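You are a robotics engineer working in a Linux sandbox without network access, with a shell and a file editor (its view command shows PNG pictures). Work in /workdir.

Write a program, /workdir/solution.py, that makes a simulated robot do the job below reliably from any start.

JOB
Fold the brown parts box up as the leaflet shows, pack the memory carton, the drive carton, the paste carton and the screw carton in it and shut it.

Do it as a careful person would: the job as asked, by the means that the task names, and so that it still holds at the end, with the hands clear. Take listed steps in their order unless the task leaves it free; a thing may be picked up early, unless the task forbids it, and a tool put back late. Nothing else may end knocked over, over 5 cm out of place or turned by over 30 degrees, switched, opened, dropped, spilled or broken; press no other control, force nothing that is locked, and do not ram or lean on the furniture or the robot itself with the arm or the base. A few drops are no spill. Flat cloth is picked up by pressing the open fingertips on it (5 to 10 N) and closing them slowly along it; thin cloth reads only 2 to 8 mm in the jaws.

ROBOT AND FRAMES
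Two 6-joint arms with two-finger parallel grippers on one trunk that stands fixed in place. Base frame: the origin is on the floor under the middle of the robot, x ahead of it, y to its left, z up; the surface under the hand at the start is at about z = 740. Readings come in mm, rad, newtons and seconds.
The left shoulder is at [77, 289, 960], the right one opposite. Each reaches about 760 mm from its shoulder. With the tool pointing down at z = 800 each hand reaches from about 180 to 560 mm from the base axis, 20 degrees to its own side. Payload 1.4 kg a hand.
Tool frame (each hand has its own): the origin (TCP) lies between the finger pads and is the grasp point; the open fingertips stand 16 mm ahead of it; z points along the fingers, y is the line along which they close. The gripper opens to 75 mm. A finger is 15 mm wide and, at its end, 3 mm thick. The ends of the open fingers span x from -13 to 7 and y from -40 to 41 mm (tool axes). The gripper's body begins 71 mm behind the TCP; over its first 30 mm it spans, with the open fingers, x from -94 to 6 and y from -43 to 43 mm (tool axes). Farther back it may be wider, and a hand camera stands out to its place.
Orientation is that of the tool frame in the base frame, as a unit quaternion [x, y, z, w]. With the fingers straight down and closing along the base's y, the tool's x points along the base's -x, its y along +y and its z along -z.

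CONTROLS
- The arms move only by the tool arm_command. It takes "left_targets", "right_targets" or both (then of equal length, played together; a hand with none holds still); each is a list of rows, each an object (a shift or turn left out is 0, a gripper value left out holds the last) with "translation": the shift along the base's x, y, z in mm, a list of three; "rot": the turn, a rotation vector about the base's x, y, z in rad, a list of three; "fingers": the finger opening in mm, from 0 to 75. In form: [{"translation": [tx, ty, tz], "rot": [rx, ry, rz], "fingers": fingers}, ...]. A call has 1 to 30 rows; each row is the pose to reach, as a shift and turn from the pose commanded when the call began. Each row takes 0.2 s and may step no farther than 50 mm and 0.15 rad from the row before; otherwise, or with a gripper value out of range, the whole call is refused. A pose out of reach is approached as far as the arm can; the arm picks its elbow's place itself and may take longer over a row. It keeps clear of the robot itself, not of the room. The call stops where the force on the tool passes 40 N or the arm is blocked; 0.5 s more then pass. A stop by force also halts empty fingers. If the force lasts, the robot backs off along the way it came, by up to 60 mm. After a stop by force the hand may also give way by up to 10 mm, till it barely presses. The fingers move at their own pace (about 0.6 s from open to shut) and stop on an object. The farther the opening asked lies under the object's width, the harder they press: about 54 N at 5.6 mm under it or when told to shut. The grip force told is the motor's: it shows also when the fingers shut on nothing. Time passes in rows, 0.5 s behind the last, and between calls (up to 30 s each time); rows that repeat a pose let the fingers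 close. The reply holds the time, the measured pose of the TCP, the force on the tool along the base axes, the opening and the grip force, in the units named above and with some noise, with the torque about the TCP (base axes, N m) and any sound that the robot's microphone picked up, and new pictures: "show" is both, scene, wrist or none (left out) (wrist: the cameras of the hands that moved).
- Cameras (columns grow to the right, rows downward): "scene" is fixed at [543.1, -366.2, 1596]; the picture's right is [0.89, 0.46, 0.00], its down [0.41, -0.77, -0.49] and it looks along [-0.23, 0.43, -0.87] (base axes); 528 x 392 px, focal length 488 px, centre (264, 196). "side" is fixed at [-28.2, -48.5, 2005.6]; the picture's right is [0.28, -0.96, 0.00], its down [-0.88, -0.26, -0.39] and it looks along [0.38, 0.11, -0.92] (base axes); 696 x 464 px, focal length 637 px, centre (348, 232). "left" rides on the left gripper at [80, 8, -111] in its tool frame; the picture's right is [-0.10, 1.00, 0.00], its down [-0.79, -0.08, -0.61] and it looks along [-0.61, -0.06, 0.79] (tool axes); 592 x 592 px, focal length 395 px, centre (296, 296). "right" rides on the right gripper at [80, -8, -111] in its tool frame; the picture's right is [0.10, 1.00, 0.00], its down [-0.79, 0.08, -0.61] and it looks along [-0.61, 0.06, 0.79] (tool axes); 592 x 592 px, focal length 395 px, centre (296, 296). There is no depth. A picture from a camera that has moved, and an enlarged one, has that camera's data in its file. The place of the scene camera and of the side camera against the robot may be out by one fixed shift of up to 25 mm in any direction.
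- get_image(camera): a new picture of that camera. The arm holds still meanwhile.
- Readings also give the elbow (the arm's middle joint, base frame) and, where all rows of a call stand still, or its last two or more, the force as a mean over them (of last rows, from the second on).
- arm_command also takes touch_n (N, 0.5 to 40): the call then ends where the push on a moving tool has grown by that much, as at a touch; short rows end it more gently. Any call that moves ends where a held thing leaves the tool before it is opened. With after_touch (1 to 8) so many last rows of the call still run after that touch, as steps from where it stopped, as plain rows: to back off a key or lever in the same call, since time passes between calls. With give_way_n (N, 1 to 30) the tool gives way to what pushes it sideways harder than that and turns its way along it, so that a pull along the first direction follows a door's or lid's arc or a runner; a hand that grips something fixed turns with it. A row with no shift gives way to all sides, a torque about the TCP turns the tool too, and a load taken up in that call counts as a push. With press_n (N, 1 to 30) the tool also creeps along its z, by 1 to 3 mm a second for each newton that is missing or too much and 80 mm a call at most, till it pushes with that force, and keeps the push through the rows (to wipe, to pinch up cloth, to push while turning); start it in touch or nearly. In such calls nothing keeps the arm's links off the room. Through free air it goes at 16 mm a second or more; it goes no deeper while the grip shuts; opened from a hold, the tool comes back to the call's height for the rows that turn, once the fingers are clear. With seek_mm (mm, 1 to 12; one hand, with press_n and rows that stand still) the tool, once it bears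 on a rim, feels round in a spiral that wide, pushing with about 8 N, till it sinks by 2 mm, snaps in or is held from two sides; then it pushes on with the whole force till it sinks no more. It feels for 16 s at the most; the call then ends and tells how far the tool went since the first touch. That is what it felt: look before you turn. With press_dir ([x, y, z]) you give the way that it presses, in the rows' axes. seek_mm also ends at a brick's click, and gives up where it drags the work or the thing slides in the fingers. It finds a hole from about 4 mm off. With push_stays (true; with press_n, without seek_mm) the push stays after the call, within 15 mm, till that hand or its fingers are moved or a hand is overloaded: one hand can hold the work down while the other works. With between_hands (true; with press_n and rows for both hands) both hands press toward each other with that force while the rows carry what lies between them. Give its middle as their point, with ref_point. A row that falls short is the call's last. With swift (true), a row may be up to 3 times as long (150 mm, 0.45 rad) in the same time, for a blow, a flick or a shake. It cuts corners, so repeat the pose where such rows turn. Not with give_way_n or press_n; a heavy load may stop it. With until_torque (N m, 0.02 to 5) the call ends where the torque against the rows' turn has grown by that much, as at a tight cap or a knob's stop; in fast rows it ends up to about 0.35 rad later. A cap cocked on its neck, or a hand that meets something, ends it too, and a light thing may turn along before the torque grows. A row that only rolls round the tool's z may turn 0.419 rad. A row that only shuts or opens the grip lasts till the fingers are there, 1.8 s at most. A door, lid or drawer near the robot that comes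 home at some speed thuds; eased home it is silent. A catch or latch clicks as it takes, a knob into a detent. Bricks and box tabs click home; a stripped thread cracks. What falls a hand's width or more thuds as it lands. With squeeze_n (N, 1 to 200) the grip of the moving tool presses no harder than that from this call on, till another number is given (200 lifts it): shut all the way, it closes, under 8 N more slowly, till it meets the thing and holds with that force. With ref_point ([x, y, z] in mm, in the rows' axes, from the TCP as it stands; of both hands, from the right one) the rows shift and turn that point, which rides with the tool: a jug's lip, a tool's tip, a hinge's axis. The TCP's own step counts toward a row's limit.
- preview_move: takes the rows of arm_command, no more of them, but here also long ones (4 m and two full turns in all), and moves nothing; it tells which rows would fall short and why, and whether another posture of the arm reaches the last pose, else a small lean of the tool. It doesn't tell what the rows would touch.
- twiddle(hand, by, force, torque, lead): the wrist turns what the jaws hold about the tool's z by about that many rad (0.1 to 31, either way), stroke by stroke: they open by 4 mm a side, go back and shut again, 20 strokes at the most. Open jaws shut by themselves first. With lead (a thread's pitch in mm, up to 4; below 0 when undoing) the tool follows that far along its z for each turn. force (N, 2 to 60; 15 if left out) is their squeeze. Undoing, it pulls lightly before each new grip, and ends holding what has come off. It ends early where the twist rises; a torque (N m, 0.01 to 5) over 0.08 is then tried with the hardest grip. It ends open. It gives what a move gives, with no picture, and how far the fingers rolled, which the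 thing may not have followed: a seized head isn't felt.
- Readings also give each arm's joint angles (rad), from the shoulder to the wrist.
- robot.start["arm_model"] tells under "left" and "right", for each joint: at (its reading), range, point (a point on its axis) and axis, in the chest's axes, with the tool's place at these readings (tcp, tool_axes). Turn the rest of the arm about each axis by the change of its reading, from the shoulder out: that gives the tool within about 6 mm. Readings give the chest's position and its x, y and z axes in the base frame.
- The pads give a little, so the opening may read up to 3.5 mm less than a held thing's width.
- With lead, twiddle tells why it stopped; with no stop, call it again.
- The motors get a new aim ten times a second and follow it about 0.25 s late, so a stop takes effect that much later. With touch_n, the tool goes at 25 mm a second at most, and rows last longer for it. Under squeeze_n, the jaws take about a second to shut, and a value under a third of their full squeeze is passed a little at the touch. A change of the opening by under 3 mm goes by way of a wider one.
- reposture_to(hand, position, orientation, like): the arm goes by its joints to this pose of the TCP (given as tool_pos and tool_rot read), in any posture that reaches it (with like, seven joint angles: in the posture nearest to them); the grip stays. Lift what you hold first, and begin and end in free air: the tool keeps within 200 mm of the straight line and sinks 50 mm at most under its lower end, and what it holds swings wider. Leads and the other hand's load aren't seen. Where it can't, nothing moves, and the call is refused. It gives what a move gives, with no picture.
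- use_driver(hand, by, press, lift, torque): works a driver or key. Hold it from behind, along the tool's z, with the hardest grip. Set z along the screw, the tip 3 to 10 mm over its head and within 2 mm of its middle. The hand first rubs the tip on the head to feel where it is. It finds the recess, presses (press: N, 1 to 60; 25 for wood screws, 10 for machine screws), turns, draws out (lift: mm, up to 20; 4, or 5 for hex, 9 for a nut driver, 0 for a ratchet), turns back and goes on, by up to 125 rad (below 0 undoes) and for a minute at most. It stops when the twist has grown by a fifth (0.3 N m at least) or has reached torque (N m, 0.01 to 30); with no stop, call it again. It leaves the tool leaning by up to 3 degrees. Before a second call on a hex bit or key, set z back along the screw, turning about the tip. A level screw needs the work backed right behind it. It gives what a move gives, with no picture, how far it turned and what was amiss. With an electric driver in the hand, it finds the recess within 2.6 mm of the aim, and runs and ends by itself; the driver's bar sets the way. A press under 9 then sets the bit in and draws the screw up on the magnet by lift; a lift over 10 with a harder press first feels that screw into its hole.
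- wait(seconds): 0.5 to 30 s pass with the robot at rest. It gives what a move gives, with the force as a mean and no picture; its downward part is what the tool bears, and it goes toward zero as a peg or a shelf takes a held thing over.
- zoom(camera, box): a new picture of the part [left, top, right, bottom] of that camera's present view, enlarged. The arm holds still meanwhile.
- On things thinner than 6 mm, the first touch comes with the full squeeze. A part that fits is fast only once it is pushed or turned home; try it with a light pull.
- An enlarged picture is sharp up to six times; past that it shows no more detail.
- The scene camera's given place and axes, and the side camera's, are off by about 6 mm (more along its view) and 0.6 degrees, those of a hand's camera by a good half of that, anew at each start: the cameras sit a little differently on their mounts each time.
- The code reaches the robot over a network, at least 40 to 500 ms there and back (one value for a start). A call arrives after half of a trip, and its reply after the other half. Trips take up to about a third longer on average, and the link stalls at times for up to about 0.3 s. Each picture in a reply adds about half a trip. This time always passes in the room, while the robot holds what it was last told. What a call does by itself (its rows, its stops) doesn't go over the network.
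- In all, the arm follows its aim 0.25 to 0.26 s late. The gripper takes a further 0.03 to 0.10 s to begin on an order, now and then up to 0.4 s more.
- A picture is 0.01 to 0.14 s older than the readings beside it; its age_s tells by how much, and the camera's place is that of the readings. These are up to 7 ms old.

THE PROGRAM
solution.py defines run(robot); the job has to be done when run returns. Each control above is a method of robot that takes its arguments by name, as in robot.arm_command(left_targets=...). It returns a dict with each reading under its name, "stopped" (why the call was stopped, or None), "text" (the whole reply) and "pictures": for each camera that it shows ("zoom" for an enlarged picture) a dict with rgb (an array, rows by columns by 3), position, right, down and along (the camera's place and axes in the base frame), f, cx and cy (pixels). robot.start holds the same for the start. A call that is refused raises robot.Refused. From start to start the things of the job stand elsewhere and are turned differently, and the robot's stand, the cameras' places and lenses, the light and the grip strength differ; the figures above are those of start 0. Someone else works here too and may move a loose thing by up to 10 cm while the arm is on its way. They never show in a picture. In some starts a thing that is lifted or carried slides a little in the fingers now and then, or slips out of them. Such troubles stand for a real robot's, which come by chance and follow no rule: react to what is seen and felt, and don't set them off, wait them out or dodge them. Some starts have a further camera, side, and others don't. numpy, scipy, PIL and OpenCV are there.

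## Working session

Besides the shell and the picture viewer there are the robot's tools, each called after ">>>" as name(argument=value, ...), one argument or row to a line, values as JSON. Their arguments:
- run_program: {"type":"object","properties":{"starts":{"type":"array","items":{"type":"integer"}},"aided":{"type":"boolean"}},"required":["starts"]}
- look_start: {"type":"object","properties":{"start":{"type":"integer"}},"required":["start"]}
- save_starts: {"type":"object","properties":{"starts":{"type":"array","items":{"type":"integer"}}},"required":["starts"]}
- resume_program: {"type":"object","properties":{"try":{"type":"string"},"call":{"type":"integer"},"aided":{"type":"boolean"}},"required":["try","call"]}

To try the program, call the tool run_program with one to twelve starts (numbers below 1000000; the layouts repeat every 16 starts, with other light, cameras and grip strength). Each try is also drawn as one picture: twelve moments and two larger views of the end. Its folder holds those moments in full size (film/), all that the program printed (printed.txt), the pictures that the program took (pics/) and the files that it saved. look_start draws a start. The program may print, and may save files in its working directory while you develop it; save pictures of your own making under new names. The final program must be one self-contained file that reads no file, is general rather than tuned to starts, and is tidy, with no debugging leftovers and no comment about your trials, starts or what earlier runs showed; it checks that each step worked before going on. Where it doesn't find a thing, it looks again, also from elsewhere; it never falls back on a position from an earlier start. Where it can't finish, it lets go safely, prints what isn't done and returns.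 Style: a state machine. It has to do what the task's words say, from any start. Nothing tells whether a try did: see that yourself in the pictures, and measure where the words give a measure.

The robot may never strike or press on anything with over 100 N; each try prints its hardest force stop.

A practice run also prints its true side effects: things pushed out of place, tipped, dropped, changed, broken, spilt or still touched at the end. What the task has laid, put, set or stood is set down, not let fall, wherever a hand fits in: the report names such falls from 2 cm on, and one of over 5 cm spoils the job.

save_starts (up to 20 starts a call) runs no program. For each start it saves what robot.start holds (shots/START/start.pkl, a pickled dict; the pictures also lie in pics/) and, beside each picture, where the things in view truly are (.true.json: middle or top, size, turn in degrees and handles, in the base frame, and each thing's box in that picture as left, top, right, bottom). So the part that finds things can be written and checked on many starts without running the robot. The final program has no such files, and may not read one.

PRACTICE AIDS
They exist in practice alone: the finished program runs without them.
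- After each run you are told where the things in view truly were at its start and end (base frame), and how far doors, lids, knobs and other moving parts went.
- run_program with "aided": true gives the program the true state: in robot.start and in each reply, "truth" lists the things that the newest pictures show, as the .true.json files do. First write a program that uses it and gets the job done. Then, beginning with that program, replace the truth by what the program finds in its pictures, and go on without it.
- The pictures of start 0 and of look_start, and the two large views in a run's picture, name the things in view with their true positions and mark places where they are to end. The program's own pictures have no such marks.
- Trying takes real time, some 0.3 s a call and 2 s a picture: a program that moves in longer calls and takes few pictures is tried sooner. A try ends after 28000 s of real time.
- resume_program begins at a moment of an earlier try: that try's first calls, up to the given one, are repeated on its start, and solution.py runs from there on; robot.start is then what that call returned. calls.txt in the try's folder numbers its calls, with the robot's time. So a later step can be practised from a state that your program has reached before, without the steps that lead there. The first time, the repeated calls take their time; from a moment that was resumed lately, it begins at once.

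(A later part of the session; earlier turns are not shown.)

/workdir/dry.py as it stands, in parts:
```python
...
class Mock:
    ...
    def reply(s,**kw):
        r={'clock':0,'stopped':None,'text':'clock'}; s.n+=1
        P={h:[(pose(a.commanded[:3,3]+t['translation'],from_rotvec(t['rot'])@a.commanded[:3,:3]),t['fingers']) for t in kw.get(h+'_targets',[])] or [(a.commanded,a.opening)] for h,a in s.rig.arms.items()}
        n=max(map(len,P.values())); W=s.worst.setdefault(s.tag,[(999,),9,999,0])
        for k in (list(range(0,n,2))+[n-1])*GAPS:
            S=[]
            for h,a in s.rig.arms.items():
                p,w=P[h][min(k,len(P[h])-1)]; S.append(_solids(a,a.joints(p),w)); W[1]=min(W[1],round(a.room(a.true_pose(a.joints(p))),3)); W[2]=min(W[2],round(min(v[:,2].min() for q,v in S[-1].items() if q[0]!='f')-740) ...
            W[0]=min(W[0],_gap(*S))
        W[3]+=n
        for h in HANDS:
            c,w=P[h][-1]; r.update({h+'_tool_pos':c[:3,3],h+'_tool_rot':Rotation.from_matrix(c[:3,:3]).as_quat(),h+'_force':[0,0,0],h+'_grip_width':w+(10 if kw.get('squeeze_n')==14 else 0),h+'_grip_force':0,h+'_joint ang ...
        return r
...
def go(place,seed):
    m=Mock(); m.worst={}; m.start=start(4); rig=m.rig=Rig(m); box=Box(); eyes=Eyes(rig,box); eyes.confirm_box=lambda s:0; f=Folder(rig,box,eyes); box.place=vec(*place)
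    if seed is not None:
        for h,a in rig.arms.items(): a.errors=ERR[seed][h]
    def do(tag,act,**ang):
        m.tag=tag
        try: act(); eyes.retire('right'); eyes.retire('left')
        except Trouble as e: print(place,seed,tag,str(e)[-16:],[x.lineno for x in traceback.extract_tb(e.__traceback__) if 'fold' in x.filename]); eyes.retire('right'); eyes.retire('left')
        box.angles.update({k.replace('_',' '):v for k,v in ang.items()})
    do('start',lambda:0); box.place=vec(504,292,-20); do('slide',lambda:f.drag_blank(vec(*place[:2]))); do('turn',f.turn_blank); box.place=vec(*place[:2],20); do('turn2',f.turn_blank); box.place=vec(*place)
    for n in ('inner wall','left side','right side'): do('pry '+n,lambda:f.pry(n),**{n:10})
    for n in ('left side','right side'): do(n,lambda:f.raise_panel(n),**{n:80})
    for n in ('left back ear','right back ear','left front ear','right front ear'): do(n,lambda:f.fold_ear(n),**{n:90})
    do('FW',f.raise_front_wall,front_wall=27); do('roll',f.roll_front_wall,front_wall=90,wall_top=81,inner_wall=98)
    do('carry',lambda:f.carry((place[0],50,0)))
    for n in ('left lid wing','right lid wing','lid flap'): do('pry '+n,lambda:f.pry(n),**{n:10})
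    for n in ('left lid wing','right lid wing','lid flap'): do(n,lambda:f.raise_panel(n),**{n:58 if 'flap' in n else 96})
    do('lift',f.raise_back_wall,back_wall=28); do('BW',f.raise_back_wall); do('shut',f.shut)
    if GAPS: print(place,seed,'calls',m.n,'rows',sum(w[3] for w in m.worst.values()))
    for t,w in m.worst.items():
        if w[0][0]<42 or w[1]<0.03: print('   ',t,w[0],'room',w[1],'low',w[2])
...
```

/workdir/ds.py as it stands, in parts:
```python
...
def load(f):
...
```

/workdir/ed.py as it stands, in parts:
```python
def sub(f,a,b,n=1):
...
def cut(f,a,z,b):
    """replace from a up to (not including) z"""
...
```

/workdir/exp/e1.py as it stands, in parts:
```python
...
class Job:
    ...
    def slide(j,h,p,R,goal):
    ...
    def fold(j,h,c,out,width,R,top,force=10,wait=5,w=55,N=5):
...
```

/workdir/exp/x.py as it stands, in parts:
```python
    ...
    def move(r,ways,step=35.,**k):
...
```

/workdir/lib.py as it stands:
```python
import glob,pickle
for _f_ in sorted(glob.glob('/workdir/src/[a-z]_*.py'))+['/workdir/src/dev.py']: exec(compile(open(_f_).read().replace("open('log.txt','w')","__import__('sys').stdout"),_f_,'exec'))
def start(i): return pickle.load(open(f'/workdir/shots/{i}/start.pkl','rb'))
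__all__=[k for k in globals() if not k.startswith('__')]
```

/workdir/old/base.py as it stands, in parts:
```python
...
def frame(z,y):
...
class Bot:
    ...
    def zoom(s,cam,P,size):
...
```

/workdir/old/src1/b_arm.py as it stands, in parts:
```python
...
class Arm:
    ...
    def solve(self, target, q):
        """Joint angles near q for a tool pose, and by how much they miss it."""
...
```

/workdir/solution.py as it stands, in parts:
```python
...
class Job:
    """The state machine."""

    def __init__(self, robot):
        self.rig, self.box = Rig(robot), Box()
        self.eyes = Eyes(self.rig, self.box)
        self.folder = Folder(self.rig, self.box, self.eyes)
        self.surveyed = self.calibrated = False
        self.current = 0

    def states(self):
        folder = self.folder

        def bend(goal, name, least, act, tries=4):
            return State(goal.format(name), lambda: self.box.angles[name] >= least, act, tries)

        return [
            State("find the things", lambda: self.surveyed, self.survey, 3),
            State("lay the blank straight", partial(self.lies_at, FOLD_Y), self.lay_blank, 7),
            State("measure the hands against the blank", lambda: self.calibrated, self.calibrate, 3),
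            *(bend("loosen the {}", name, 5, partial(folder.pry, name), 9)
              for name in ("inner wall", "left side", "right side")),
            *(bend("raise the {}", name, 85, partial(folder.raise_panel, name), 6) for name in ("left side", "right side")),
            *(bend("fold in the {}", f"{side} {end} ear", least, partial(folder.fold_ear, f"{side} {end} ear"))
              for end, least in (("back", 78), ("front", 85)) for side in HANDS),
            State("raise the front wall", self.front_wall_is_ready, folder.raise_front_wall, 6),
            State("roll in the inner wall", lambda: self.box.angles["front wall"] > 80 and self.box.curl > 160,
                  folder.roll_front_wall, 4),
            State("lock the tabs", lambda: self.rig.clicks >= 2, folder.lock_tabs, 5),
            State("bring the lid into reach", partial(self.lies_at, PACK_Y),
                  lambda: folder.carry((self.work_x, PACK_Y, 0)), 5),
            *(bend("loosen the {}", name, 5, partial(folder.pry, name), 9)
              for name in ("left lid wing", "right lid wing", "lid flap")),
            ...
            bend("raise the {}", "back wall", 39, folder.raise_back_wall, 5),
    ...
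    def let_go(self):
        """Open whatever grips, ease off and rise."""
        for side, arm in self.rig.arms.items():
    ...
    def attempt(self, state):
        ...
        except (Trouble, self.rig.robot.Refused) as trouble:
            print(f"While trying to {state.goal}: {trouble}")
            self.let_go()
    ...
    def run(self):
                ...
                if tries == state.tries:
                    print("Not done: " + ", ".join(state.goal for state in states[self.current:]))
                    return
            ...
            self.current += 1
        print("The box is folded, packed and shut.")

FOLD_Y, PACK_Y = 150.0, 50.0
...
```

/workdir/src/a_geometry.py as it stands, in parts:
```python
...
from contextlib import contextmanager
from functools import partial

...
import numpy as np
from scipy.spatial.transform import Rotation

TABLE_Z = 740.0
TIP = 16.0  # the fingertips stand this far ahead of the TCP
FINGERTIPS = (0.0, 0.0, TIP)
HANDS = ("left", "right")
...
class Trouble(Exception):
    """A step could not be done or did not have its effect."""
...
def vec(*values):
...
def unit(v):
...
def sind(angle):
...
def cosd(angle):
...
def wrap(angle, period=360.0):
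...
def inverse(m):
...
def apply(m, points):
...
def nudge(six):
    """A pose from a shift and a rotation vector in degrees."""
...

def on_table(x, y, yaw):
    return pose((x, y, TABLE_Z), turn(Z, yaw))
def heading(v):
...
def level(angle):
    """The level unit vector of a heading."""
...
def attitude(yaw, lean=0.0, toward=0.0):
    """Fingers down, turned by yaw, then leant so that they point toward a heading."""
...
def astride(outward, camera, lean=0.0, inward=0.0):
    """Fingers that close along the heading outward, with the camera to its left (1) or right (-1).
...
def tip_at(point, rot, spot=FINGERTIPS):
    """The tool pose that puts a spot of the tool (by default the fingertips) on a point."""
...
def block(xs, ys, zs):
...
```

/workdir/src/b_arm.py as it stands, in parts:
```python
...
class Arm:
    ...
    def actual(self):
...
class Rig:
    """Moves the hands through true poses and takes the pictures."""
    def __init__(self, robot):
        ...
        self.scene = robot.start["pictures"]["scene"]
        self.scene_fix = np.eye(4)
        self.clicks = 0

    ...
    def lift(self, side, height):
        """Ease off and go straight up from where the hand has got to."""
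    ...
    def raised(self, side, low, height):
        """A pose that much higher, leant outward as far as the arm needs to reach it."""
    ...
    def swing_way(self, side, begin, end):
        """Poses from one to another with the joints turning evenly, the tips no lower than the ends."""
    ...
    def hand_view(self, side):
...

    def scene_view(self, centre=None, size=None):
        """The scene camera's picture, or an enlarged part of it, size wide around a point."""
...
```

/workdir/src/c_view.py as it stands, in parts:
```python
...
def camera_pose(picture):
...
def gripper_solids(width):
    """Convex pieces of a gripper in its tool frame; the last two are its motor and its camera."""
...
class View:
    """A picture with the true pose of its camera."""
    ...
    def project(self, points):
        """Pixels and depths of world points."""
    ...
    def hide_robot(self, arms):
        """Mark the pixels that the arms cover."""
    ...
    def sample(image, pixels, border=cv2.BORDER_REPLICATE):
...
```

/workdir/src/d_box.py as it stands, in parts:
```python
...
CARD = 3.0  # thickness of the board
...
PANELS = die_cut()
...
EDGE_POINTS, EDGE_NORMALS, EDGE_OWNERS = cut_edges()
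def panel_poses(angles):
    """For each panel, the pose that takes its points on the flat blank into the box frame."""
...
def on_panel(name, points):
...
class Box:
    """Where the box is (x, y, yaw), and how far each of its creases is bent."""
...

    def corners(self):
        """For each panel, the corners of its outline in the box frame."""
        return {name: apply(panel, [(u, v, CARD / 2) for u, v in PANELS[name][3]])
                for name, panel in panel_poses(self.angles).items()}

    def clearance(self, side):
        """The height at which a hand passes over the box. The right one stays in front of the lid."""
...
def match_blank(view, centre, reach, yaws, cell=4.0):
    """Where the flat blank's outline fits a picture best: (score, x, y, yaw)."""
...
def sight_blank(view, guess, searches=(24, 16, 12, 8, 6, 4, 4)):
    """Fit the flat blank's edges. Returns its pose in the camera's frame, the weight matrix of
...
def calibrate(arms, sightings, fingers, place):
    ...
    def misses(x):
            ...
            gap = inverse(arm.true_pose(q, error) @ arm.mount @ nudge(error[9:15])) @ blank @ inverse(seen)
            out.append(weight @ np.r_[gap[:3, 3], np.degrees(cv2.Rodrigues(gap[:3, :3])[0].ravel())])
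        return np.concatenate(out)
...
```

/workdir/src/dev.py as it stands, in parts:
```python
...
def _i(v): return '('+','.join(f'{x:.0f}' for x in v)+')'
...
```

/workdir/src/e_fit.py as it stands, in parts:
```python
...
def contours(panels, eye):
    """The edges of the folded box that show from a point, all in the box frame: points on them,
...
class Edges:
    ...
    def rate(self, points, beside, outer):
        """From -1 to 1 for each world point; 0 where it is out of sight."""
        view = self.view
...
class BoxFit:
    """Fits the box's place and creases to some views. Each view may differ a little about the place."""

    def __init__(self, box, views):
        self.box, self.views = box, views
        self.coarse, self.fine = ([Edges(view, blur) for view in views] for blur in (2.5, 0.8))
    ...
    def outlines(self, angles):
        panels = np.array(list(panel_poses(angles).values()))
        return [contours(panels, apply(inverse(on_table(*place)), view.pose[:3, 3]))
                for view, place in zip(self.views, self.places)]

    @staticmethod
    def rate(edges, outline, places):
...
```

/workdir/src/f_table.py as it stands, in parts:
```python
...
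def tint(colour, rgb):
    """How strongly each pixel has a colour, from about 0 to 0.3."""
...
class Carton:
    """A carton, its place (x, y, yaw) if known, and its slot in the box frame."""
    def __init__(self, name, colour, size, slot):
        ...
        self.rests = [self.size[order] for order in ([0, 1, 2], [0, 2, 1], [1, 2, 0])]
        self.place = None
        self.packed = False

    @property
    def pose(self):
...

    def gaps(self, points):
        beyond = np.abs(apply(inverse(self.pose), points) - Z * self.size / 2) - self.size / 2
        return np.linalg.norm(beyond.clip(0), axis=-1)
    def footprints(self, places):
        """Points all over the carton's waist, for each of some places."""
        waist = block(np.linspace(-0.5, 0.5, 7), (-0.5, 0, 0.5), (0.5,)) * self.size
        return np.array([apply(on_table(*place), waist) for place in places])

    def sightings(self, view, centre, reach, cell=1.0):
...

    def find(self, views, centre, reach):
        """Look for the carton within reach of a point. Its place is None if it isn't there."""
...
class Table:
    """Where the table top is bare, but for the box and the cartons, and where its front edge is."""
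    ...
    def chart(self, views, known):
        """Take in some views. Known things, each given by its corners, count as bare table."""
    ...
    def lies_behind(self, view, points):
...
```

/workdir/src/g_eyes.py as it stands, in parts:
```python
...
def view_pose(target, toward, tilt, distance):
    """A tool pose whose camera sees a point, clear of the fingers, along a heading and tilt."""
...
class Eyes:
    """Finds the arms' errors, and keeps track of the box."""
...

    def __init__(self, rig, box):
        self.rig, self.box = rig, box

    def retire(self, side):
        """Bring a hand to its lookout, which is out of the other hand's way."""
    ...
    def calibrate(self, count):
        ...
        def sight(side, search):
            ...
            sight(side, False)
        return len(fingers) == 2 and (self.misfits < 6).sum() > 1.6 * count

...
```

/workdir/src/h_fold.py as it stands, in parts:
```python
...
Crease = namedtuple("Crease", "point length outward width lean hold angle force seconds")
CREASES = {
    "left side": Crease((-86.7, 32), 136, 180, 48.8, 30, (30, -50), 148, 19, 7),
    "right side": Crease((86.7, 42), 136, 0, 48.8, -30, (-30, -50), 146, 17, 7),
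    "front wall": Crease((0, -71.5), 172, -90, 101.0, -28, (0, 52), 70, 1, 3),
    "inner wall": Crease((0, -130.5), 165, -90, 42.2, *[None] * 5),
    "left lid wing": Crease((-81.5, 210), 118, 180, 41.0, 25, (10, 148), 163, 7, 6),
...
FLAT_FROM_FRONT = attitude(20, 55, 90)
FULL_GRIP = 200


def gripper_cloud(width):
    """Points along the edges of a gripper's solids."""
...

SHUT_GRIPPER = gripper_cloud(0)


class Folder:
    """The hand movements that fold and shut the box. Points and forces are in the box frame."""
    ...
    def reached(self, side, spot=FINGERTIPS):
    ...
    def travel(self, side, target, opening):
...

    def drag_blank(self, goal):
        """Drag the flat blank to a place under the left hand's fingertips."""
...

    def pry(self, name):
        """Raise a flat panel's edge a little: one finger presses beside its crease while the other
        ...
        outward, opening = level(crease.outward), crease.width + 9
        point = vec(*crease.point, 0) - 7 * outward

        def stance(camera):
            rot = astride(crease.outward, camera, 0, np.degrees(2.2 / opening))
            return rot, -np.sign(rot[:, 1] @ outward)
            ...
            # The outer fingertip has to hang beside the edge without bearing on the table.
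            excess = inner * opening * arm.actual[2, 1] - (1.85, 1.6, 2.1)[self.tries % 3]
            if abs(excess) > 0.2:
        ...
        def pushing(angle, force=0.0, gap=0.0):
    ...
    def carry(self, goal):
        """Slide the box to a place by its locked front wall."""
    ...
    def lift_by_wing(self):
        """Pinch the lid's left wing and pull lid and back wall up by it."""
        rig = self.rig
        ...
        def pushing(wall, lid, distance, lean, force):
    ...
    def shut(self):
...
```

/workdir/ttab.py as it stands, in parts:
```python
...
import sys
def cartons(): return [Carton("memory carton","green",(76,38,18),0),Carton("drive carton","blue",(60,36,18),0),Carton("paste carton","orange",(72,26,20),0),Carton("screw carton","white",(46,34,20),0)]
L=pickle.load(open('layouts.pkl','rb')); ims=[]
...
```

```bash
cd /workdir && cat > src/i_pack.py <<'E'
# ---------------------------------------------------------------- moving the cartons

# A way to take hold of a carton: the tool's pose in the carton's frame, the carton's width between
# the fingers, and how good the hold is.
Grip = namedtuple("Grip", "pose across merit")


class Packer:
    """Moves the cartons with the right hand: out of the folding's way, into reach, and into the box."""

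    LEEWAY = 2.5  # the least gap between the gripper and anything else

    def __init__(self, rig, box, table, cartons, eyes):
        self.rig, self.box, self.table, self.cartons, self.eyes = rig, box, table, cartons, eyes
        self.arm = rig.arms["right"]

    def resting(self, place):
        """The pose of a carton at a place, which may be on the box's floor."""
        lying = on_table(*place)
        return lying @ pose(CARD * Z * on_panel("floor", apply(inverse(self.box.pose), lying[:3, 3])))

    def obstacles(self, carton):
        """A function that tells how far points are from all that stands on the table but this carton."""
        card = self.box.cloud()
        card = cKDTree(apply(self.box.pose, card[card[:, 2] > 5]))
        things = [self.table] + [other for other in self.cartons if other is not carton and other.place is not None]
        return lambda points: np.min([card.query(points, distance_upper_bound=30)[0] - CARD / 2]
                                     + [thing.gaps(points) for thing in things], axis=0)

    def in_the_way(self, points, margin=0.0):
        """Which points lie where the blank will pass on its way to the bench, or where the hands fold it."""
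        box = self.box
        there = vec(*box.bench[:2], box.place[2])
        places = np.r_[np.linspace(box.place, there, 12), np.linspace(there, box.bench, 6)]
        swept = cKDTree(np.concatenate([apply(on_table(*place), EDGE_POINTS)[:, :2] for place in places]))
        aside, ahead = np.abs(points[..., 0] - box.bench[0]) - margin, box.bench[1] - points[..., 1] - margin
        return ((swept.query(points[..., :2], distance_upper_bound=30)[0] < 8 + margin)
                | (aside < 100) & (ahead < 195) | (aside < 165) & (ahead < 135))

    def blocking(self):
        return [carton for carton in self.cartons
                if carton.place is None or self.in_the_way(carton.footprints([carton.place])).any()]

    def leeway(self, tool, opening, gaps):
        """How near the gripper comes to anything at a pose and over it; 0 if it can't get there."""
        if min(self.arm.room(tool), self.arm.room(pose(20 * Z) @ tool)) < 0.1:
            return 0.0
        cloud = apply(tool, gripper_cloud(opening))
        camera = apply(tool, gripper_solids(opening)[-1])
        return min(gaps(np.r_[cloud, cloud[::4] + 65 * Z]).min(), camera[:, 2].min() - TABLE_Z - 12)

    @staticmethod
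    def holds(carton):
        """All the ways to take a carton between the fingers."""
        length, width, height = carton.size
        return [Grip(tip_at((0, 0, max(11.5, height - 10)), attitude(yaw, lean, yaw), (0, 0, TIP - 5)), across,
                     -abs(lean - 8) / 8 - across / 10)
                for yaw, across in ((0, width), (180, width), (90, length), (-90, length)) if across < 50
                for lean in (-12, 0, 10, 20, 28, 35)]

    def plan_transfer(self, carton, goals, gaps):
        """The first of the goals to which the carton can be lifted, with the best grip; or None."""
        start = self.resting(carton.place)
        grips = [(self.leeway(start @ grip.pose, grip.across + 18, gaps), grip) for grip in self.holds(carton)]
        grips = [(leeway, grip) for leeway, grip in grips if leeway > self.LEEWAY]
        for goal in goals if grips else ():
            plans = []
            for place in (goal, goal + 180 * Z):
                for taking, grip in grips:
                    tool = self.resting(place) @ grip.pose
                    setting = self.leeway(tool, grip.across + 9, gaps)
                    if setting > self.LEEWAY:
                        plans.append((grip.merit + min(taking, 8) + min(setting, 8) - tool[:3, 0] @ level(40), grip, place))
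            if plans:
                return max(plans, key=lambda plan: plan[0])[1:]
        return None

    def plan_drag(self, carton, goals, gaps):
        """The first of the goals to which the shut fingertips can draw the carton, with their pose; or None."""
        length, _, height = carton.size
        touches = [tip_at(apply(carton.pose, (along, 0, height)), attitude(yaw, lean, yaw), (6, 0, TIP))
                   for lean in (12, 25, 35, 41, 47) for along in (0, length / 2 - 13, 13 - length / 2)
                   for yaw in (25, 45, 5, 70, -15)]
        touches = [touch for touch in touches if self.leeway(touch, 0, gaps) > self.LEEWAY][:6]
        for goal in goals if touches else ():
            places = np.linspace(carton.place, goal, 12)
            passing = gaps(carton.footprints(places)).min(1)
            for touch in touches if passing[1:].min() >= min(6, passing[0] + 0.1) else ():
                grip = Grip(inverse(carton.pose) @ touch, 0, 0)
                if all(self.leeway(on_table(*place) @ grip.pose, 0, gaps) > self.LEEWAY for place in places[2::3]):
                    return grip, goal
        return None

    def is_handy(self, place):
        """Whether a carton at this place could be gripped without much lean."""
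        return any(self.arm.room(tip_at((*place[:2], TABLE_Z + 30), attitude(yaw, 18, yaw))) > 0.2
                   for yaw in (place[2], place[2] + 180))

    def free_places(self, carton, yaws, gaps, shunned):
        """Places for a carton away from a point, the best first."""
        places = block(np.arange(self.table.edge + 35, 660, 12), np.arange(-290, 0, 10), yaws)
        places = places[np.linalg.norm(places[:, :2] - shunned[:2], axis=1) > shunned[2]]
        prints = carton.footprints(places)
        room = gaps(prints).min(1)
        free = (room > 8) & ~self.in_the_way(prints, 10).any(1)
        places, room = places[free], room[free]
        merit = np.minimum(room, 22) + 20 * vec(*map(self.is_handy, places)) - 0.02 * places[:, 0]
        return places[np.argsort(-merit)]

    def shift(self, carton, shunned=None):
        """Move a carton to a free place, if there is a way to; shunned is a circle (x, y, radius) to avoid."""
        gaps, shunned = self.obstacles(carton), shunned or (*carton.place[:2], 20)
        for plan, act, yaws in ((self.plan_transfer, self.transfer, (0, 30, 60, 90)),
                                (self.plan_drag, self.drag, carton.place[2:])):
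            found = plan(carton, self.free_places(carton, yaws, gaps, shunned), gaps)
            if found:
                act(carton, *found)
                return True
        return False

    def make_room(self, carton):
        """Move a carton, or else the nearest one that hems it in."""
        others = sorted((other for other in self.cartons if other is not carton and not other.packed),
                        key=lambda other: np.linalg.norm(other.place[:2] - carton.place[:2]))
        if not (self.shift(carton) or any(self.shift(other, (*other.place[:2], 70)) for other in others)):
            raise Trouble(f"there is no way to get at the {carton.name}")

    def clear(self):
        self.eyes.find_lost_cartons()
        for carton in sorted(self.blocking(), key=lambda carton: carton.place[1])[:1]:
            self.make_room(carton)

    def pack(self, carton):
        self.eyes.find_lost_cartons()
        u, v, yaw = carton.slot
        slot = vec(*apply(self.box.pose, (u, v, 0))[:2], self.box.place[2] + yaw)
        plan = self.plan_transfer(carton, [slot], self.obstacles(carton))
        if plan is None:
            self.make_room(carton)
            return
        self.transfer(carton, *plan)
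        u, v, _ = apply(inverse(self.box.pose), carton.footprints([carton.place])[0]).T
        # The lid's wings and flap come down inside the walls.
        carton.packed = np.abs(u).max() < 73 and -56 < v.min() < v.max() < 70 and np.linalg.norm((carton.place - slot)[:2]) < 9

    def close_in(self, carton, grip, opening):
        """Look at a carton from near by and go over it. Returns the pose at which the hand meets it."""
        rig, expected = self.rig, carton.place
        hover = rig.raised("right", self.resting(expected) @ grip.pose @ pose(-65 * Z), 40)
        rig.travel("right", hover, opening, self.box.clearance("right"))
        view = rig.hand_view("right")
        if not carton.find([view], expected, 90) and carton.shows_at(view, expected):
            carton.place = expected
        if carton.place is None or np.linalg.norm(wrap(carton.place - expected, 180)) > 15:
            raise Trouble(f"the {carton.name} isn't where it was")
        carton.place = expected + wrap(carton.place - expected, 180)
        meeting = self.resting(carton.place) @ grip.pose
        rig.move({"right": [rig.raised("right", meeting, 60)]})
        return meeting

    def check_arrival(self, carton, goal):
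        self.rig.lift("right", 55)
        if not carton.find([self.eyes.view_of(goal)], goal, 130):
            raise Trouble(f"the {carton.name} isn't where it was put")

    def transfer(self, carton, grip, goal):
        """Lift a carton, carry it as low as may be and set it down."""
        rig, setting = self.rig, self.resting(goal) @ grip.pose
        taking = self.close_in(carton, grip, grip.across + 18)
        carton.place = None
        rig.move({"right": [pose(20 * Z) @ taking, taking]}, step=10)
        rig.move({"right": [0]}, squeeze_n=25)
        if abs(self.arm.width + 1 - grip.across) > 4:
            raise Trouble(f"the fingers missed the {carton.name}")

        def over_the_walls(low):
            beyond = np.abs(apply(inverse(self.box.pose) @ low, FINGERTIPS)[:2]) - (87, 72)
            rise = np.interp(np.linalg.norm(beyond.clip(0)), (65, 110), (34, 0))
            return rig.raised("right", low, rise * sind(self.box.angles["front wall"]))

        begin, end = (rig.raised("right", low, 32) for low in (taking, setting))
        way = [over_the_walls(low) for low in [begin] + rig.swing_way("right", begin, end)]
        rig.move({"right": [pose(10 * Z) @ taking] + way + [pose(20 * Z) @ setting]}, step=20, laden=True)
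        rig.move({"right": [pose(-Z) @ setting]}, step=5, laden=True)
        rig.move({"right": [grip.across + 9]}, squeeze_n=FULL_GRIP)
        self.check_arrival(carton, goal)

    def drag(self, carton, grip, goal):
        """Draw a carton over the table under the shut fingertips."""
        rig, end = self.rig, on_table(*goal) @ grip.pose
        begin = self.close_in(carton, grip, 0)
        carton.place = None
        rig.move({"right": [pose(15 * Z) @ begin]}, step=15)
        rig.move({"right": [pose(-3 * Z) @ begin]}, step=5)
        sunk = pose((apply(self.arm.actual, FINGERTIPS) - apply(begin, FINGERTIPS)) * Z)
        force = 1.5 * unit(end[:3, 3] - begin[:3, 3]) - 5 * Z
        rig.move({"right": [self.arm.pushing(sunk @ tool, force) for tool in (begin, end)]}, step=8)
        self.check_arrival(carton, goal)


E
python3 - <<'E'
from ed import *
sub('a',"from functools import partial","from functools import lru_cache, partial")
sub('a',"from scipy.spatial.transform","from scipy.spatial import cKDTree\nfrom scipy.spatial.transform")
sub('b',"        self.scene_fix = np.eye(4)\n","")
cut('b',"    def scene_view(",None,'''    def scene_view(self, centre, size):
        """An enlarged part of the scene camera's picture, size high around a point."""
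        where, whole = camera_pose(self.scene), vec(*self.scene["rgb"].shape[1::-1])
        pixel, depth = View(self.scene, where).project(centre)
        half = whole / 2 * min(1.0, size * self.scene["f"] / depth / whole[1])
        pixel = np.clip(pixel, half, whole - half)
        box = [int(round(v)) for v in (*(pixel - half), *(pixel + half))]
        view = View(self.robot.zoom(camera="scene", box=box)["pictures"]["zoom"], where)
        view.hide_robot(self.arms)
        return view


''')
sub('d','''        self.place = None
        self.angles''','''        self.place = None
        self.bench = None  # where it has to be for the present work
        self.angles''')
sub('d','''    def clearance(self''','''    def cloud(self):
        """Points all over the panels, in the box frame."""
        flat = block(np.arange(-135, 136, 3), np.arange(-174, 295, 3), (CARD / 2,))
        return np.concatenate([apply(panel, flat[on_panel(name, flat)]) for name, panel in panel_poses(self.angles).items()])

    def is_at_bench(self, slack=1.0):
        return bool((np.abs(self.place - self.bench) < slack * vec(6, 9, 3)).all())

    def clearance(self''')
sub('f','''    def find(self, views''','''    def shows_at(self, view, place):
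        """Whether a view has the carton's colour at a place, even if some of it is hidden."""
        strength = tint(self.colour, view.smooth)
        own = view.sample(strength, view.project(self.footprints([place])[0])[0])
        return np.percentile(own, 65) > max(0.08, 1.3 * np.median(strength[view.clear > 0]))

    def find(self, views''')
sub('f','''    def gaps(self, points):
        beyond''','''    def corners(self):
        return apply(self.pose, block((-0.5, 0.5), (-0.5, 0.5), (0, 1)) * self.size)

    def gaps(self, points):
        beyond''')
sub('f','''        return np.array([apply(on_table(*place), waist) for place in places])
''','''        x, y, yaw = np.array(places).T[..., None]
        return np.stack([x + waist[:, 0] * cosd(yaw) - waist[:, 1] * sind(yaw),
                         y + waist[:, 0] * sind(yaw) + waist[:, 1] * cosd(yaw), 0 * x + waist[:, 2] + TABLE_Z], -1)
''')
# fit
sub('e','''    def __init__(self, box, views):
        self.box, self.views = box, views''','''    def __init__(self, box, table, views):
        self.box, self.table, self.views = box, table, views''')
cut('e',"        return [contours(panels","    @staticmethod",'''        outlines = []
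        for view, place in zip(self.views, self.places):
            lying = on_table(*place)
            points, beside, outer = contours(panels, apply(inverse(lying), view.pose[:3, 3]))
            outlines.append((points, beside, outer & self.table.lies_behind(view, apply(lying, points))))
        return outlines

''')
sub('e','''"""From -1 to 1 for each world point; 0 where it is out of sight."""''','''"""From -1 to 1 for each world point; 0 where it is out of sight. Outer ones show against the table."""''')
# eyes
cut('g',"    def __init__(self, rig, box):","    def retire",'''    SURVEY = ((400, -220), (400, -50), (590, -30), (610, -210))  # together, views of these show all cartons

    def __init__(self, rig, box, table, cartons):
        self.rig, self.box, self.table, self.cartons = rig, box, table, cartons
        self.fixes = {}  # for the lookouts and the scene camera, the true pose relative to the supposed one
        self.quality = 0.0  # how well the box's model fitted the last look

''')
cut('g',"        return len(fingers) == 2",None,'''        self.fix_watchers()
        return len(fingers) == 2 and (self.misfits < 6).sum() > 1.6 * count

    def watch(self, camera):
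        """A view of the box from a hand at its lookout, or from the scene camera."""
        rig = self.rig
        view = rig.hand_view(camera) if camera in HANDS else rig.scene_view(apply(self.box.pose, (0, 50, 0)), 420)
        view.pose = view.pose @ self.fixes.get(camera, np.eye(4))
        return view

    def fix_watchers(self):
        """Make the lookouts and the scene camera agree about the flat blank."""
        box, self.fixes = self.box, {}
        for camera, shift, swing in (("left", 2, 0.5), ("right", 2, 0.5), ("scene", 15, 0.8)):
            view = self.watch(camera)
            guess = match_blank(view, box.place, 4 * shift, box.place[2] + vec(-2, 0, 2))[1:]
            seen, weight, agreeing = sight_blank(view, on_table(*guess))
            if agreeing > 80 or camera in HANDS:
                sureness, prior = weight.T @ weight, np.diag(np.repeat((shift, swing), 3) ** -2.0)
                gap = six_of(inverse(view.pose) @ box.pose @ inverse(seen))
                self.fixes[camera] = nudge(np.linalg.solve(sureness + prior, sureness @ gap))

    def find_blank(self):
        for side in HANDS[::-1]:
            self.retire(side)
        self.box.place = vec(*match_blank(self.rig.hand_view("left"), (430, 200), 200, range(-45, 46, 3))[1:])

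    def look(self, worked=()):
        """Clear the hands away and find the box anew, after some of its panels were worked on."""
        for side in HANDS[::-1]:
            self.retire(side)
        views = [self.watch(camera) for camera in self.fixes]
        fit = BoxFit(self.box, self.table, views).run(worked)
        if fit.quality < 0.65 * self.quality:
            fit = max(fit, BoxFit(self.box, self.table, views).run(worked, 120, 30), key=lambda other: other.quality)
        self.box.place, self.box.angles, self.quality = fit.place, fit.angles, fit.quality

    def confirm_box(self, side):
        pass

    def view_of(self, place):
        """Look down at a place on the table with the right hand, as steeply as it can."""
        arm, target = self.rig.arms["right"], vec(*place[:2], TABLE_Z)
        stations = (view_pose(target, heading(target - arm.base), tilt, 380) for tilt in range(22, 70, 2))
        station = next((station for station in stations if arm.room(station) > 0.1), self.LOOKOUTS["right"])
        self.rig.travel("right", station, 0, self.box.clearance("right"))
        return self.rig.hand_view("right")

    def survey(self, places=SURVEY):
        """Look the table over for the cartons that aren't packed, and for free room."""
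        views = [self.view_of(place) for place in places]
        for carton in self.cartons:
            if not carton.packed:
                carton.find(views, vec(510, -80), 310)
        known = [carton.corners() for carton in self.cartons if carton.place is not None]
        self.table.chart(views, known + [apply(self.box.pose, corners) for corners in self.box.corners().values()])

    def find_lost_cartons(self):
        """If any carton's place is unknown, look for it, and again from other places."""
        for aside in ((0, 0), (-50, -60), (45, 70), None):
            lost = [carton.name for carton in self.cartons if carton.place is None]
            if lost and aside is None:
                raise Trouble(f"the {' and the '.join(lost)} can't be seen")
            if lost:
                self.survey([*np.add(self.SURVEY, aside), self.box.place[:2].clip(None, (450, 80))])


''')
sub('a','''def on_table(''','''def six_of(m):
    return np.r_[m[:3, 3], np.degrees(cv2.Rodrigues(m[:3, :3])[0].ravel())]


def on_table(''')
sub('d',"weight @ np.r_[gap[:3, 3], np.degrees(cv2.Rodrigues(gap[:3, :3])[0].ravel())]","weight @ six_of(gap)")
cut('g',"    def survey(self, places","        views = [self.view_of",'''    def survey(self, places):
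        """Look at some places for the cartons that aren't packed, and for free room."""
''')
# fold
sub('h',"def gripper_cloud(width)","@lru_cache(maxsize=None)\ndef gripper_cloud(width)")
sub('h',"SHUT_GRIPPER = gripper_cloud(0)\n\n\n","")
sub('h',"SHUT_GRIPPER","gripper_cloud(0)")
sub('h','"inner wall": Crease((0, -130.5)','"inner wall": Crease((-17, -130.5)')
cut('h',"    def drag_blank(","    def pry(",'''    def slide(self, goal, contacts):
        """Slide the blank to a place under the fingertips, set at a point and attitude for each hand."""
        rig, box = self.rig, self.box
        starts = {side: self.touch(side, *contact) for side, contact in contacts.items()}
        ends, forces = {}, {}
        for side, start in starts.items():
            tip = apply(start, FINGERTIPS)
            shift = apply(on_table(*goal) @ inverse(box.pose), tip) - tip
            ends[side], forces[side] = pose(shift + 2 * unit(shift)) @ start, 2.6 * unit(shift) - 7 * Z
        box.place, aims = vec(*goal), dict(ends)
        for _ in range(2):
            rig.move({side: [rig.arms[side].pushing(aim, forces[side])] for side, aim in aims.items()}, step=10)
            for side, end in ends.items():
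                short = apply(end, FINGERTIPS) - apply(rig.arms[side].actual, FINGERTIPS)
                aims[side] = pose(short * (1, 1, 0)) @ aims[side]
        for side in reversed(contacts):
            rig.lift(side, 15)

    def bring_to_bench(self):
        """One hand shifts the blank and two turn it; a locked front wall gives a handle for both."""
        box, left = self.box, attitude(-15, 24, -15)
        if self.rig.clicks >= 2 and box.place[1] < FOLD_Y + 20:
            self.carry(box.bench)
        elif abs(box.place[2]) < 3 or np.linalg.norm((box.place - box.bench)[:2]) > 30:
            self.slide((*box.bench[:2], box.place[2]), {"left": ((0, 30), left)})
        else:
            front = -152 if box.angles["front wall"] + box.curl < 3 else -30
            self.slide(box.bench, {"left": ((0, 175), left), "right": ((0, front), attitude(50, 26, 50))})

''')
cut('h',"        point = vec(*crease.point, 0) - 7 * outward","\n        def stance",'''        # The arm gives way toward its shoulder, so for a panel on the far side the fingers start farther out and down.
        far = max(outward[0], 0)
        point, drop = vec(*crease.point, 0) - (7 - 2 * far) * outward, (1.85, 1.6, 2.1)[self.tries % 3] + 0.4 * far
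''')
sub('h',"arm.actual[2, 1] - (1.85, 1.6, 2.1)[self.tries % 3]","arm.actual[2, 1] - drop")
sub('h',"FULL_GRIP = 200\n","FULL_GRIP = 200\nFOLD_Y, PACK_Y = 150.0, 50.0  # there both hands reach the box's front half, or its lid\n")
E
cat > src/j_job.py <<'E'
# ---------------------------------------------------------------- the job

# A state acts, and looks at the panels that it works on, until its goal is reached or its tries are used up.
State = namedtuple("State", "goal reached act tries panels", defaults=[()])


class Job:
    """The state machine."""

    def __init__(self, robot):
        self.rig, self.box, self.table = Rig(robot), Box(), Table()
        self.cartons = [Carton("memory carton", "green", (76, 38, 18), (26, 23, 0)),
                        Carton("drive carton", "blue", (60, 36, 18), (-45, -18, 90)),
                        Carton("paste carton", "orange", (72, 26, 20), (25, -26, 0)),
                        Carton("screw carton", "white", (46, 34, 20), (-43, 40, 0))]
        self.eyes = Eyes(self.rig, self.box, self.table, self.cartons)
        self.folder = Folder(self.rig, self.box, self.eyes)
        self.packer = Packer(self.rig, self.box, self.table, self.cartons, self.eyes)
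        self.calibrated = False
        self.current = 0

    def states(self):
        box, folder, packer = self.box, self.folder, self.packer

        def bend(goal, name, least, act, tries):
            ears = [other for other, panel in PANELS.items() if panel[0] == name and "ear" in other]
            return State(f"{goal} the {name}", lambda: box.angles[name] >= least, partial(act, name), tries, [name] + ears)

        def pack(carton):
            return State(f"pack the {carton.name}", lambda: carton.packed, partial(packer.pack, carton), 9)

        sides, wings = ["left side", "right side"], ["left lid wing", "right lid wing"]
        return [
            State("find the things", lambda: box.bench is not None, self.survey, 3),
            State("clear room for folding", lambda: not packer.blocking(), packer.clear, 12),
            State("lay the blank straight", box.is_at_bench, folder.bring_to_bench, 8),
            State("measure the hands against the blank", lambda: self.calibrated, self.calibrate, 3),
            *(bend("loosen", name, 5, folder.pry, 12) for name in ["inner wall"] + sides),
            *(bend("raise", name, 84, folder.raise_panel, 6) for name in sides),
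            *(bend("fold in", f"{side} {end} ear", least, folder.fold_ear, 4)
              for end, least in (("back", 78), ("front", 85)) for side in HANDS),
            State("raise the front wall", self.front_wall_is_ready, folder.raise_front_wall, 6, ["front wall"] + sides),
            State("roll in the inner wall", lambda: box.angles["front wall"] > 80 and box.curl > 140,
                  folder.roll_front_wall, 4, ["front wall"]),
            State("lock the tabs", lambda: self.rig.clicks >= 2, folder.lock_tabs, 5, ["front wall"]),
            State("bring the lid into reach", lambda: box.bench[1] == PACK_Y and box.is_at_bench(), self.change_bench, 5),
            *(bend("loosen", name, 5, folder.pry, 12) for name in wings + ["lid flap"]),
            *(bend("crease", name, 90, folder.raise_panel, 6) for name in wings),
            bend("crease", "lid flap", 45, folder.raise_panel, 6),
            State("raise the back wall", lambda: box.angles["back wall"] >= 39, folder.raise_back_wall, 5, ["back wall"]),
            *map(pack, self.cartons),
            State("shut the lid", lambda: box.angles["lid"] >= 85, folder.shut, 4, ["back wall", "lid flap"]),
        ]

    def survey(self):
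        """Find the blank, the cartons and the table's edge, and choose where to fold."""
        self.eyes.find_blank()
        self.eyes.calibrate(5)
        self.eyes.find_lost_cartons()
        bench = vec(np.clip(self.table.edge + 145, 385, 436), FOLD_Y, 0)
        farthest = tip_at((123, 50, 30), astride(0, 1, CREASES["right side"].lean, 6))
        while self.rig.arms["left"].room(on_table(*bench) @ farthest) < 0.05 and bench[0] > 385:
            bench[0] -= 2
        self.box.bench = bench

    def calibrate(self):
        self.calibrated = self.eyes.calibrate(7)

    def change_bench(self):
        self.box.bench[1] = PACK_Y
        self.folder.bring_to_bench()

    def front_wall_is_ready(self):
        angles = self.box.angles
        return angles["front wall"] >= 18 and min(angles["left side"], angles["right side"]) >= 84.5

    def let_go(self):
        """Open whatever grips, ease off and rise."""
        for side, arm in self.rig.arms.items():
            if arm.width > arm.opening + 1.5:
                self.rig.move({side: [(arm.actual, min(75, arm.width + 12))]}, rest=2, squeeze_n=FULL_GRIP)
            self.rig.lift(side, 15)

    def attempt(self, state):
        try:
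            if state.panels and not self.box.is_at_bench(2.2):
                self.folder.bring_to_bench()
            else:
                state.act()
        except (Trouble, self.rig.robot.Refused) as trouble:
            print(f"While trying to {state.goal}: {trouble}")
            self.let_go()
        self.eyes.look(state.panels)

    def run(self):
        states = self.states()
        while self.current < len(states):
            state, tries = states[self.current], 0
            while not state.reached():
                if tries == state.tries:
                    print("Not done: " + ", ".join(state.goal for state in states[self.current:]))
                    return
                self.folder.tries = tries
                self.attempt(state)
                tries += 1
            self.current += 1
        print("The box is folded, packed and shut.")


def run(robot):
    Job(robot).run()
E
cat > dryp.py <<'E'
"""dry run of clearing and packing on all layouts with a synthetic table"""
from dry import *
L=pickle.load(open('layouts.pkl','rb')); EDGE={5:300,7:300,15:300,3:350,6:350,11:350}
TRAY={5:-230,7:-180,8:-230,9:-180,10:-180,11:-280}
def one(i,seed=0):
    rng=np.random.default_rng(seed*100+i)
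    m=Mock(); m.worst={}; m.start=start(4); j=Job(m); m.rig=j.rig; T=L[i]; b=T['brown parts box']; j.box.place=vec(*b['centre'][:2],b['yaw']); tb=j.table; tb.edge=e=EDGE.get(i,250)
    for h,a in j.rig.arms.items(): a.errors=ERR[i][h] if i in ERR else list(ERR.values())[(i+seed)%len(ERR)][h]
    x,y=np.meshgrid(tb.XS,tb.YS); ty=T['yellow tray']['centre'][1] if 'yellow tray' in T else TRAY[i]
    tb.bare[:]=(x<e+500)&~((abs(x-e-110)<58)&(y<ty+58))&~((abs(x-e-217)<32)&(abs(y-ty+3)<32))&~((x>max(e+305,j.box.place[0]+150))&(y>j.box.place[1]-175))&~((x>e+345)&(y<ty+20))&(y>-340); tb.chart([],[])
    for c in j.cartons: c.place=vec(*T[c.name]['centre'][:2],T[c.name]['yaw'])+(rng.normal(size=3)*(4,4,60 if seed>1 else 1) if seed else 0)
    j.eyes.find_blank=lambda:0; j.eyes.calibrate=lambda n:0; j.rig.hand_view=lambda s:None; j.survey(); o=[]; t0=time.time()
    def find(c,v,centre,r): c.place=np.array(centre); return True
    Carton.find=find; P=j.packer
    for k in ('transfer','drag'):
        def f(c,g,goal,k=k):
            t=P.resting(goal)@g.pose; gp=P.obstacles(c)
            o.append(f"{k[0]}.{c.name[:3]}{_i(goal) if goal[1]<0 else ''}y{heading(-t[:3,0]):.0f}l{np.degrees(np.arccos(-t[2,2])):.0f}"+(f"[{P.leeway(c.pose@g.pose,g.across+18,gp):.0f},{P.leeway(t,g.across+9,gp):.0f}]" if k[0]=='t' else '')); m.held=g.across; getattr(Packer,k)(P,c,g,goal)
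        setattr(P,k,f)
    try:
        j.eyes.retire('right'); j.eyes.retire('left')
        for n in range(9):
            if P.blocking(): P.clear(); j.eyes.retire('right')
        o.append('|'); j.box.bench[1]=50; j.box.place=j.box.bench+(0,-3,0); j.box.angles.update({k:90 for k in j.box.angles}|{'wall top':80,'inner wall':99,'back wall':46,'lid':17,'lid flap':58})
        for c in j.cartons:
            for n in range(6):
                if not c.packed: P.pack(c); j.eyes.retire('right')
            assert c.packed,'stuck'
    except Exception as x: o.append(f'!!! {x} {[q.lineno for q in traceback.extract_tb(x.__traceback__) if "src" in q.filename]}')
    return i,int(j.box.bench[0]),f'{time.time()-t0:.0f}s',*o
if __name__=='__main__':
    for s in eval(sys.argv[1]):
        for i in range(16):
            r=one(i,s)
            if s==0 or '!!!' in r[-1] or len(r)>13: print(s,*r,flush=True)
E
python3 - <<'E'
from ed import *
sub('./dry.py',"(10 if kw.get('squeeze_n')==14 else 0)","(10 if kw.get('squeeze_n')==14 else s.held if kw.get('squeeze_n')==25 else 0)")
sub('./dry.py',"Eyes(rig,box)","Eyes(rig,box,None,[])")
cut('./dry.py',"do('slide',lambda","box.place=vec(*place)\n    for n in ('inner","box.bench=vec(*place); do('slide',f.bring_to_bench); do('turn',f.bring_to_bench); box.place=vec(*place[:2],20); do('turn2',f.bring_to_bench); ")
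E
OMP_NUM_THREADS=1 python3 dryp.py "[0]"; GAPS=1 OMP_NUM_THREADS=1 python3 dry.py "[((430,150,0),3)]"
```

```text
0 0 395 1s | t.memy-0l10[25,9] t.driy90l10[39,3] t.pasy-0l20[29,4] !!! name '_i' is not defined [139, 125, 117]
0 1 395 0s !!! name '_i' is not defined [131, 125, 117]
0 2 395 1s | t.memy-0l20[44,11] t.driy90l10[24,3] t.pasy-0l10[12,5] !!! name '_i' is not defined [139, 125, 117]
0 3 436 0s | t.memy-0l20[55,11] !!! name '_i' is not defined [139, 125, 117]
0 4 395 0s !!! name '_i' is not defined [131, 125, 117]
0 5 424 0s !!! name '_i' is not defined [131, 125, 117]
0 6 426 0s !!! name '_i' is not defined [131, 125, 117]
0 7 436 0s !!! name '_i' is not defined [131, 125, 117]
0 8 395 0s !!! name '_i' is not defined [131, 125, 117]
0 9 395 0s !!! name '_i' is not defined [131, 125, 117]
0 10 395 0s !!! name '_i' is not defined [131, 125, 117]
0 11 436 0s | t.memy-0l20[44,11] !!! name '_i' is not defined [139, 125, 117]
0 12 395 0s !!! name '_i' is not defined [131, 125, 117]
0 13 395 0s !!! name '_i' is not defined [131, 125, 117]
0 14 395 1s | t.memy-0l10[30,9] t.driy90l10[51,3] !!! name '_i' is not defined [139, 125, 117]
0 15 436 0s !!! name '_i' is not defined [131, 125, 117]
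(430, 150, 0) 3 calls 282 rows 2225
    FW (39, 'body', 'f2') room 0.174 low 47
    roll (27, 'f1', 'f2') room 0.383 low 47
    BW (41, 'f1', 'j5') room 0.111 low 38
    shut (31, 'f1', 'body') room 0.11 low 57
```

```bash
cd /workdir && sed -i 's/^from dry import \*/from dry import *\nfrom lib import _i,_f/' dryp.py && OMP_NUM_THREADS=1 python3 dryp.py "[0]"
```

```text
0 0 395 3s | t.memy-0l10[25,9] t.driy90l10[39,3] t.pasy-0l20[29,4] t.scr(297,-230,180)y-0l28[42,19] t.scr(297,-180,270)y90l10[13,19] t.scr(297,-230,270)y90l10[15,19] t.scr(297,-180,270)y90l10[15,19] t.scr(297,-230,270)y90l10[15,19] t.scr(297,-180,270)y90l10[15,19] !!! stuck []
0 1 395 3s t.scr(297,-180,0)y-0l10[15,16] | d.mem(513,-190,116)y25l25 t.memy-0l10[11,9] t.driy90l10[34,3] t.pasy-0l10[5,5] t.scr(321,-180,0)y-0l10[11,14] t.scr(297,-180,0)y-0l10[10,16] t.scr(321,-180,0)y-0l10[11,14] t.scr(297,-180,0)y-0l10[10,16] t.scr(321,-180,0)y-0l10[11,14] t.scr(297,-180,0)y-0l10[10,16] !!! stuck []
0 2 395 2s | t.memy-0l20[44,11] t.driy90l10[24,3] t.pasy-0l10[12,5] t.scr(297,-180,180)y90l35[4,10] t.scr(321,-180,180)y-0l10[11,14] t.scr(297,-180,180)y-0l10[10,16] t.scr(321,-180,180)y-0l10[11,14] t.scr(297,-180,180)y-0l10[10,16] t.scr(321,-180,180)y-0l10[11,14] !!! stuck []
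0 3 436 3s | t.memy-0l20[55,11] t.dri(409,-230,0)y-0l35[23,15] t.driy90l10[12,3] d.pas(409,-210,3)y25l12 t.pasy-0l10[15,5] t.scr(397,-230,90)y90l10[34,19] t.scr(397,-200,0)y-0l10[15,39] t.scr(397,-230,90)y90l10[39,19] t.scr(397,-200,0)y-0l10[15,39] t.scr(397,-230,90)y90l10[39,19] t.scr(397,-200,0)y-0l10[15,39] !!! stuck []
0 4 395 3s t.mem(309,-80,180)y-0l10[48,28] | t.memy-0l10[12,9] d.dri(537,-230,109)y-15l25 t.driy90l0[8,4] t.pasy-0l10[52,5] t.scr(297,-180,180)y-0l10[30,16] t.scr(321,-180,180)y-0l10[11,14] t.scr(297,-180,180)y-0l10[10,16] t.scr(321,-180,180)y-0l10[11,14] t.scr(297,-180,180)y-0l10[10,16] t.scr(321,-180,180)y-0l10[11,14] !!! stuck []
0 5 424 2s t.pas(335,-110,270)y90l10[41,9] | d.mem(587,-190,-38)y25l35 t.scr(587,-280,90)y-90l28[11,5] d.mem(575,-170,-38)y25l12 t.memy-0l20[8,11] t.driy90l10[32,3] t.pasy-0l0[6,6] t.scr(551,-120,270)y90l28[4,33] !!! the right hand can't reach [ 549. -199.  902.] [139, 125, 117, 169, 150, 239, 154, 143]
0 6 426 2s d.mem(505,-100,-85)y25l35 | t.memy-0l20[8,11] t.driy90l10[21,3] d.pas(577,-160,170)y25l41 t.pasy-0l20[14,4] d.scr(565,-150,10)y25l41 t.scr(553,-120,90)y90l20[16,40] t.scr(565,-150,30)y30l20[40,19] t.scr(553,-120,90)y90l20[15,40] t.scr(565,-150,30)y30l20[40,19] t.scr(553,-120,90)y90l20[15,40] !!! stuck []
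0 7 436 3s t.mem(371,-80,0)y-0l10[36,12] d.pas(479,-80,2)y25l35 t.dri(515,-280,90)y90l10[73,20] | t.memy-0l20[7,11] t.driy90l10[15,3] t.pasy-0l10[14,5] t.scr(503,-280,90)y90l20[46,9] t.scr(515,-260,180)y90l20[18,14] t.scr(503,-280,270)y90l10[14,9] t.scr(515,-260,0)y90l20[18,14] t.scr(503,-280,90)y90l10[14,9] t.scr(515,-260,180)y90l20[18,14] !!! stuck []
0 8 395 3s t.mem(297,-110,270)y90l10[11,17] d.scr(441,-100,-93)y-15l25 | t.memy-0l10[13,9] t.driy90l10[11,3] t.pasy-0l0[9,6] t.scr(525,-120,270)y90l10[26,51] t.scr(525,-160,240)y60l10[51,42] t.scr(525,-130,270)y90l10[38,51] t.scr(525,-160,240)y60l10[51,42] t.scr(525,-130,270)y90l10[38,51] t.scr(525,-160,240)y60l10[51,42] !!! stuck []
0 9 395 3s t.pas(309,-70,180)y-0l10[40,19] t.dri(405,-80,180)y-0l10[24,13] t.mem(465,-280,90)y90l10[18,17] | t.memy-0l10[13,9] t.driy90l10[9,3] t.pasy-0l10[9,5] d.scr(513,-280,116)y70l12 t.scr(465,-270,270)y90l28[13,17] t.scr(477,-290,0)y90l10[15,24] t.scr(465,-260,270)y-0l10[20,12] t.scr(465,-290,270)y90l10[15,19] t.scr(465,-260,0)y-0l10[15,18] !!! stuck []
0 10 395 4s t.dri(369,-80,180)y-0l10[44,13] t.mem(465,-80,0)y-0l10[10,38] t.pas(453,-270,90)y90l35[32,8] t.scr(297,-80,270)y90l10[73,15] | t.memy-0l10[10,9] t.driy90l10[9,3] t.pasy-0l0[8,6] t.scr(465,-260,270)y90l10[15,19] t.scr(465,-290,270)y90l10[15,19] t.scr(465,-260,270)y90l10[15,19] t.scr(465,-290,270)y90l10[15,19] t.scr(465,-260,270)y90l10[15,19] t.scr(465,-290,270)y90l10[15,19] !!! stuck []
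0 11 436 2s | t.memy-0l20[44,11] t.dri(493,-180,0)y-0l35[15,10] t.driy90l10[9,3] t.pasy-0l10[25,5] d.scr(541,-190,151)y25l41 t.scr(397,-180,180)y-0l10[9,16] t.scr(421,-180,180)y-0l10[11,14] t.scr(397,-180,180)y-0l10[10,16] t.scr(421,-180,180)y-0l10[11,14] t.scr(397,-180,180)y-0l10[10,16] !!! stuck []
0 12 395 3s t.scr(465,-150,30)y30l10[34,16] t.mem(489,-80,180)y-0l10[18,15] | t.memy-0l10[10,9] t.driy90l10[27,3] t.pasy-0l10[31,5] t.scr(525,-150,90)y90l10[18,43] t.scr(525,-120,270)y90l10[22,51] t.scr(525,-160,240)y60l10[51,42] t.scr(525,-130,270)y90l10[38,51] t.scr(525,-160,240)y60l10[51,42] t.scr(525,-130,270)y90l10[38,51] !!! stuck []
0 13 395 3s t.dri(381,-170,90)y90l10[33,20] | t.memy-0l10[16,9] t.driy90l10[35,3] t.pasy-0l10[62,5] t.scr(297,-180,0)y-0l10[20,16] t.scr(321,-180,0)y-0l10[11,14] t.scr(297,-180,0)y-0l10[10,16] t.scr(321,-180,0)y-0l10[11,14] t.scr(297,-180,0)y-0l10[10,16] t.scr(321,-180,0)y-0l10[11,14] !!! stuck []
0 14 395 3s | t.memy-0l10[30,9] t.driy90l10[51,3] d.pas(597,-160,-156)y70l47 t.pasy-0l20[11,4] d.scr(297,-180,167)y70l41 t.scr(321,-180,180)y-0l10[8,14] t.scr(297,-180,180)y-0l10[10,16] t.scr(321,-180,180)y-0l10[11,14] t.scr(297,-180,180)y-0l10[10,16] t.scr(321,-180,180)y-0l10[11,14] !!! stuck []
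0 15 436 3s t.pas(431,-100,270)y90l10[40,15] | t.memy-0l20[14,11] t.driy90l10[21,3] t.pasy-0l10[27,5] d.scr(503,-200,40)y5l47 t.scr(347,-180,0)y-0l10[19,16] t.scr(371,-180,0)y-0l10[11,14] t.scr(347,-180,0)y-0l10[10,16] t.scr(371,-180,0)y-0l10[11,14] t.scr(347,-180,0)y-0l10[10,16] !!! stuck []
```

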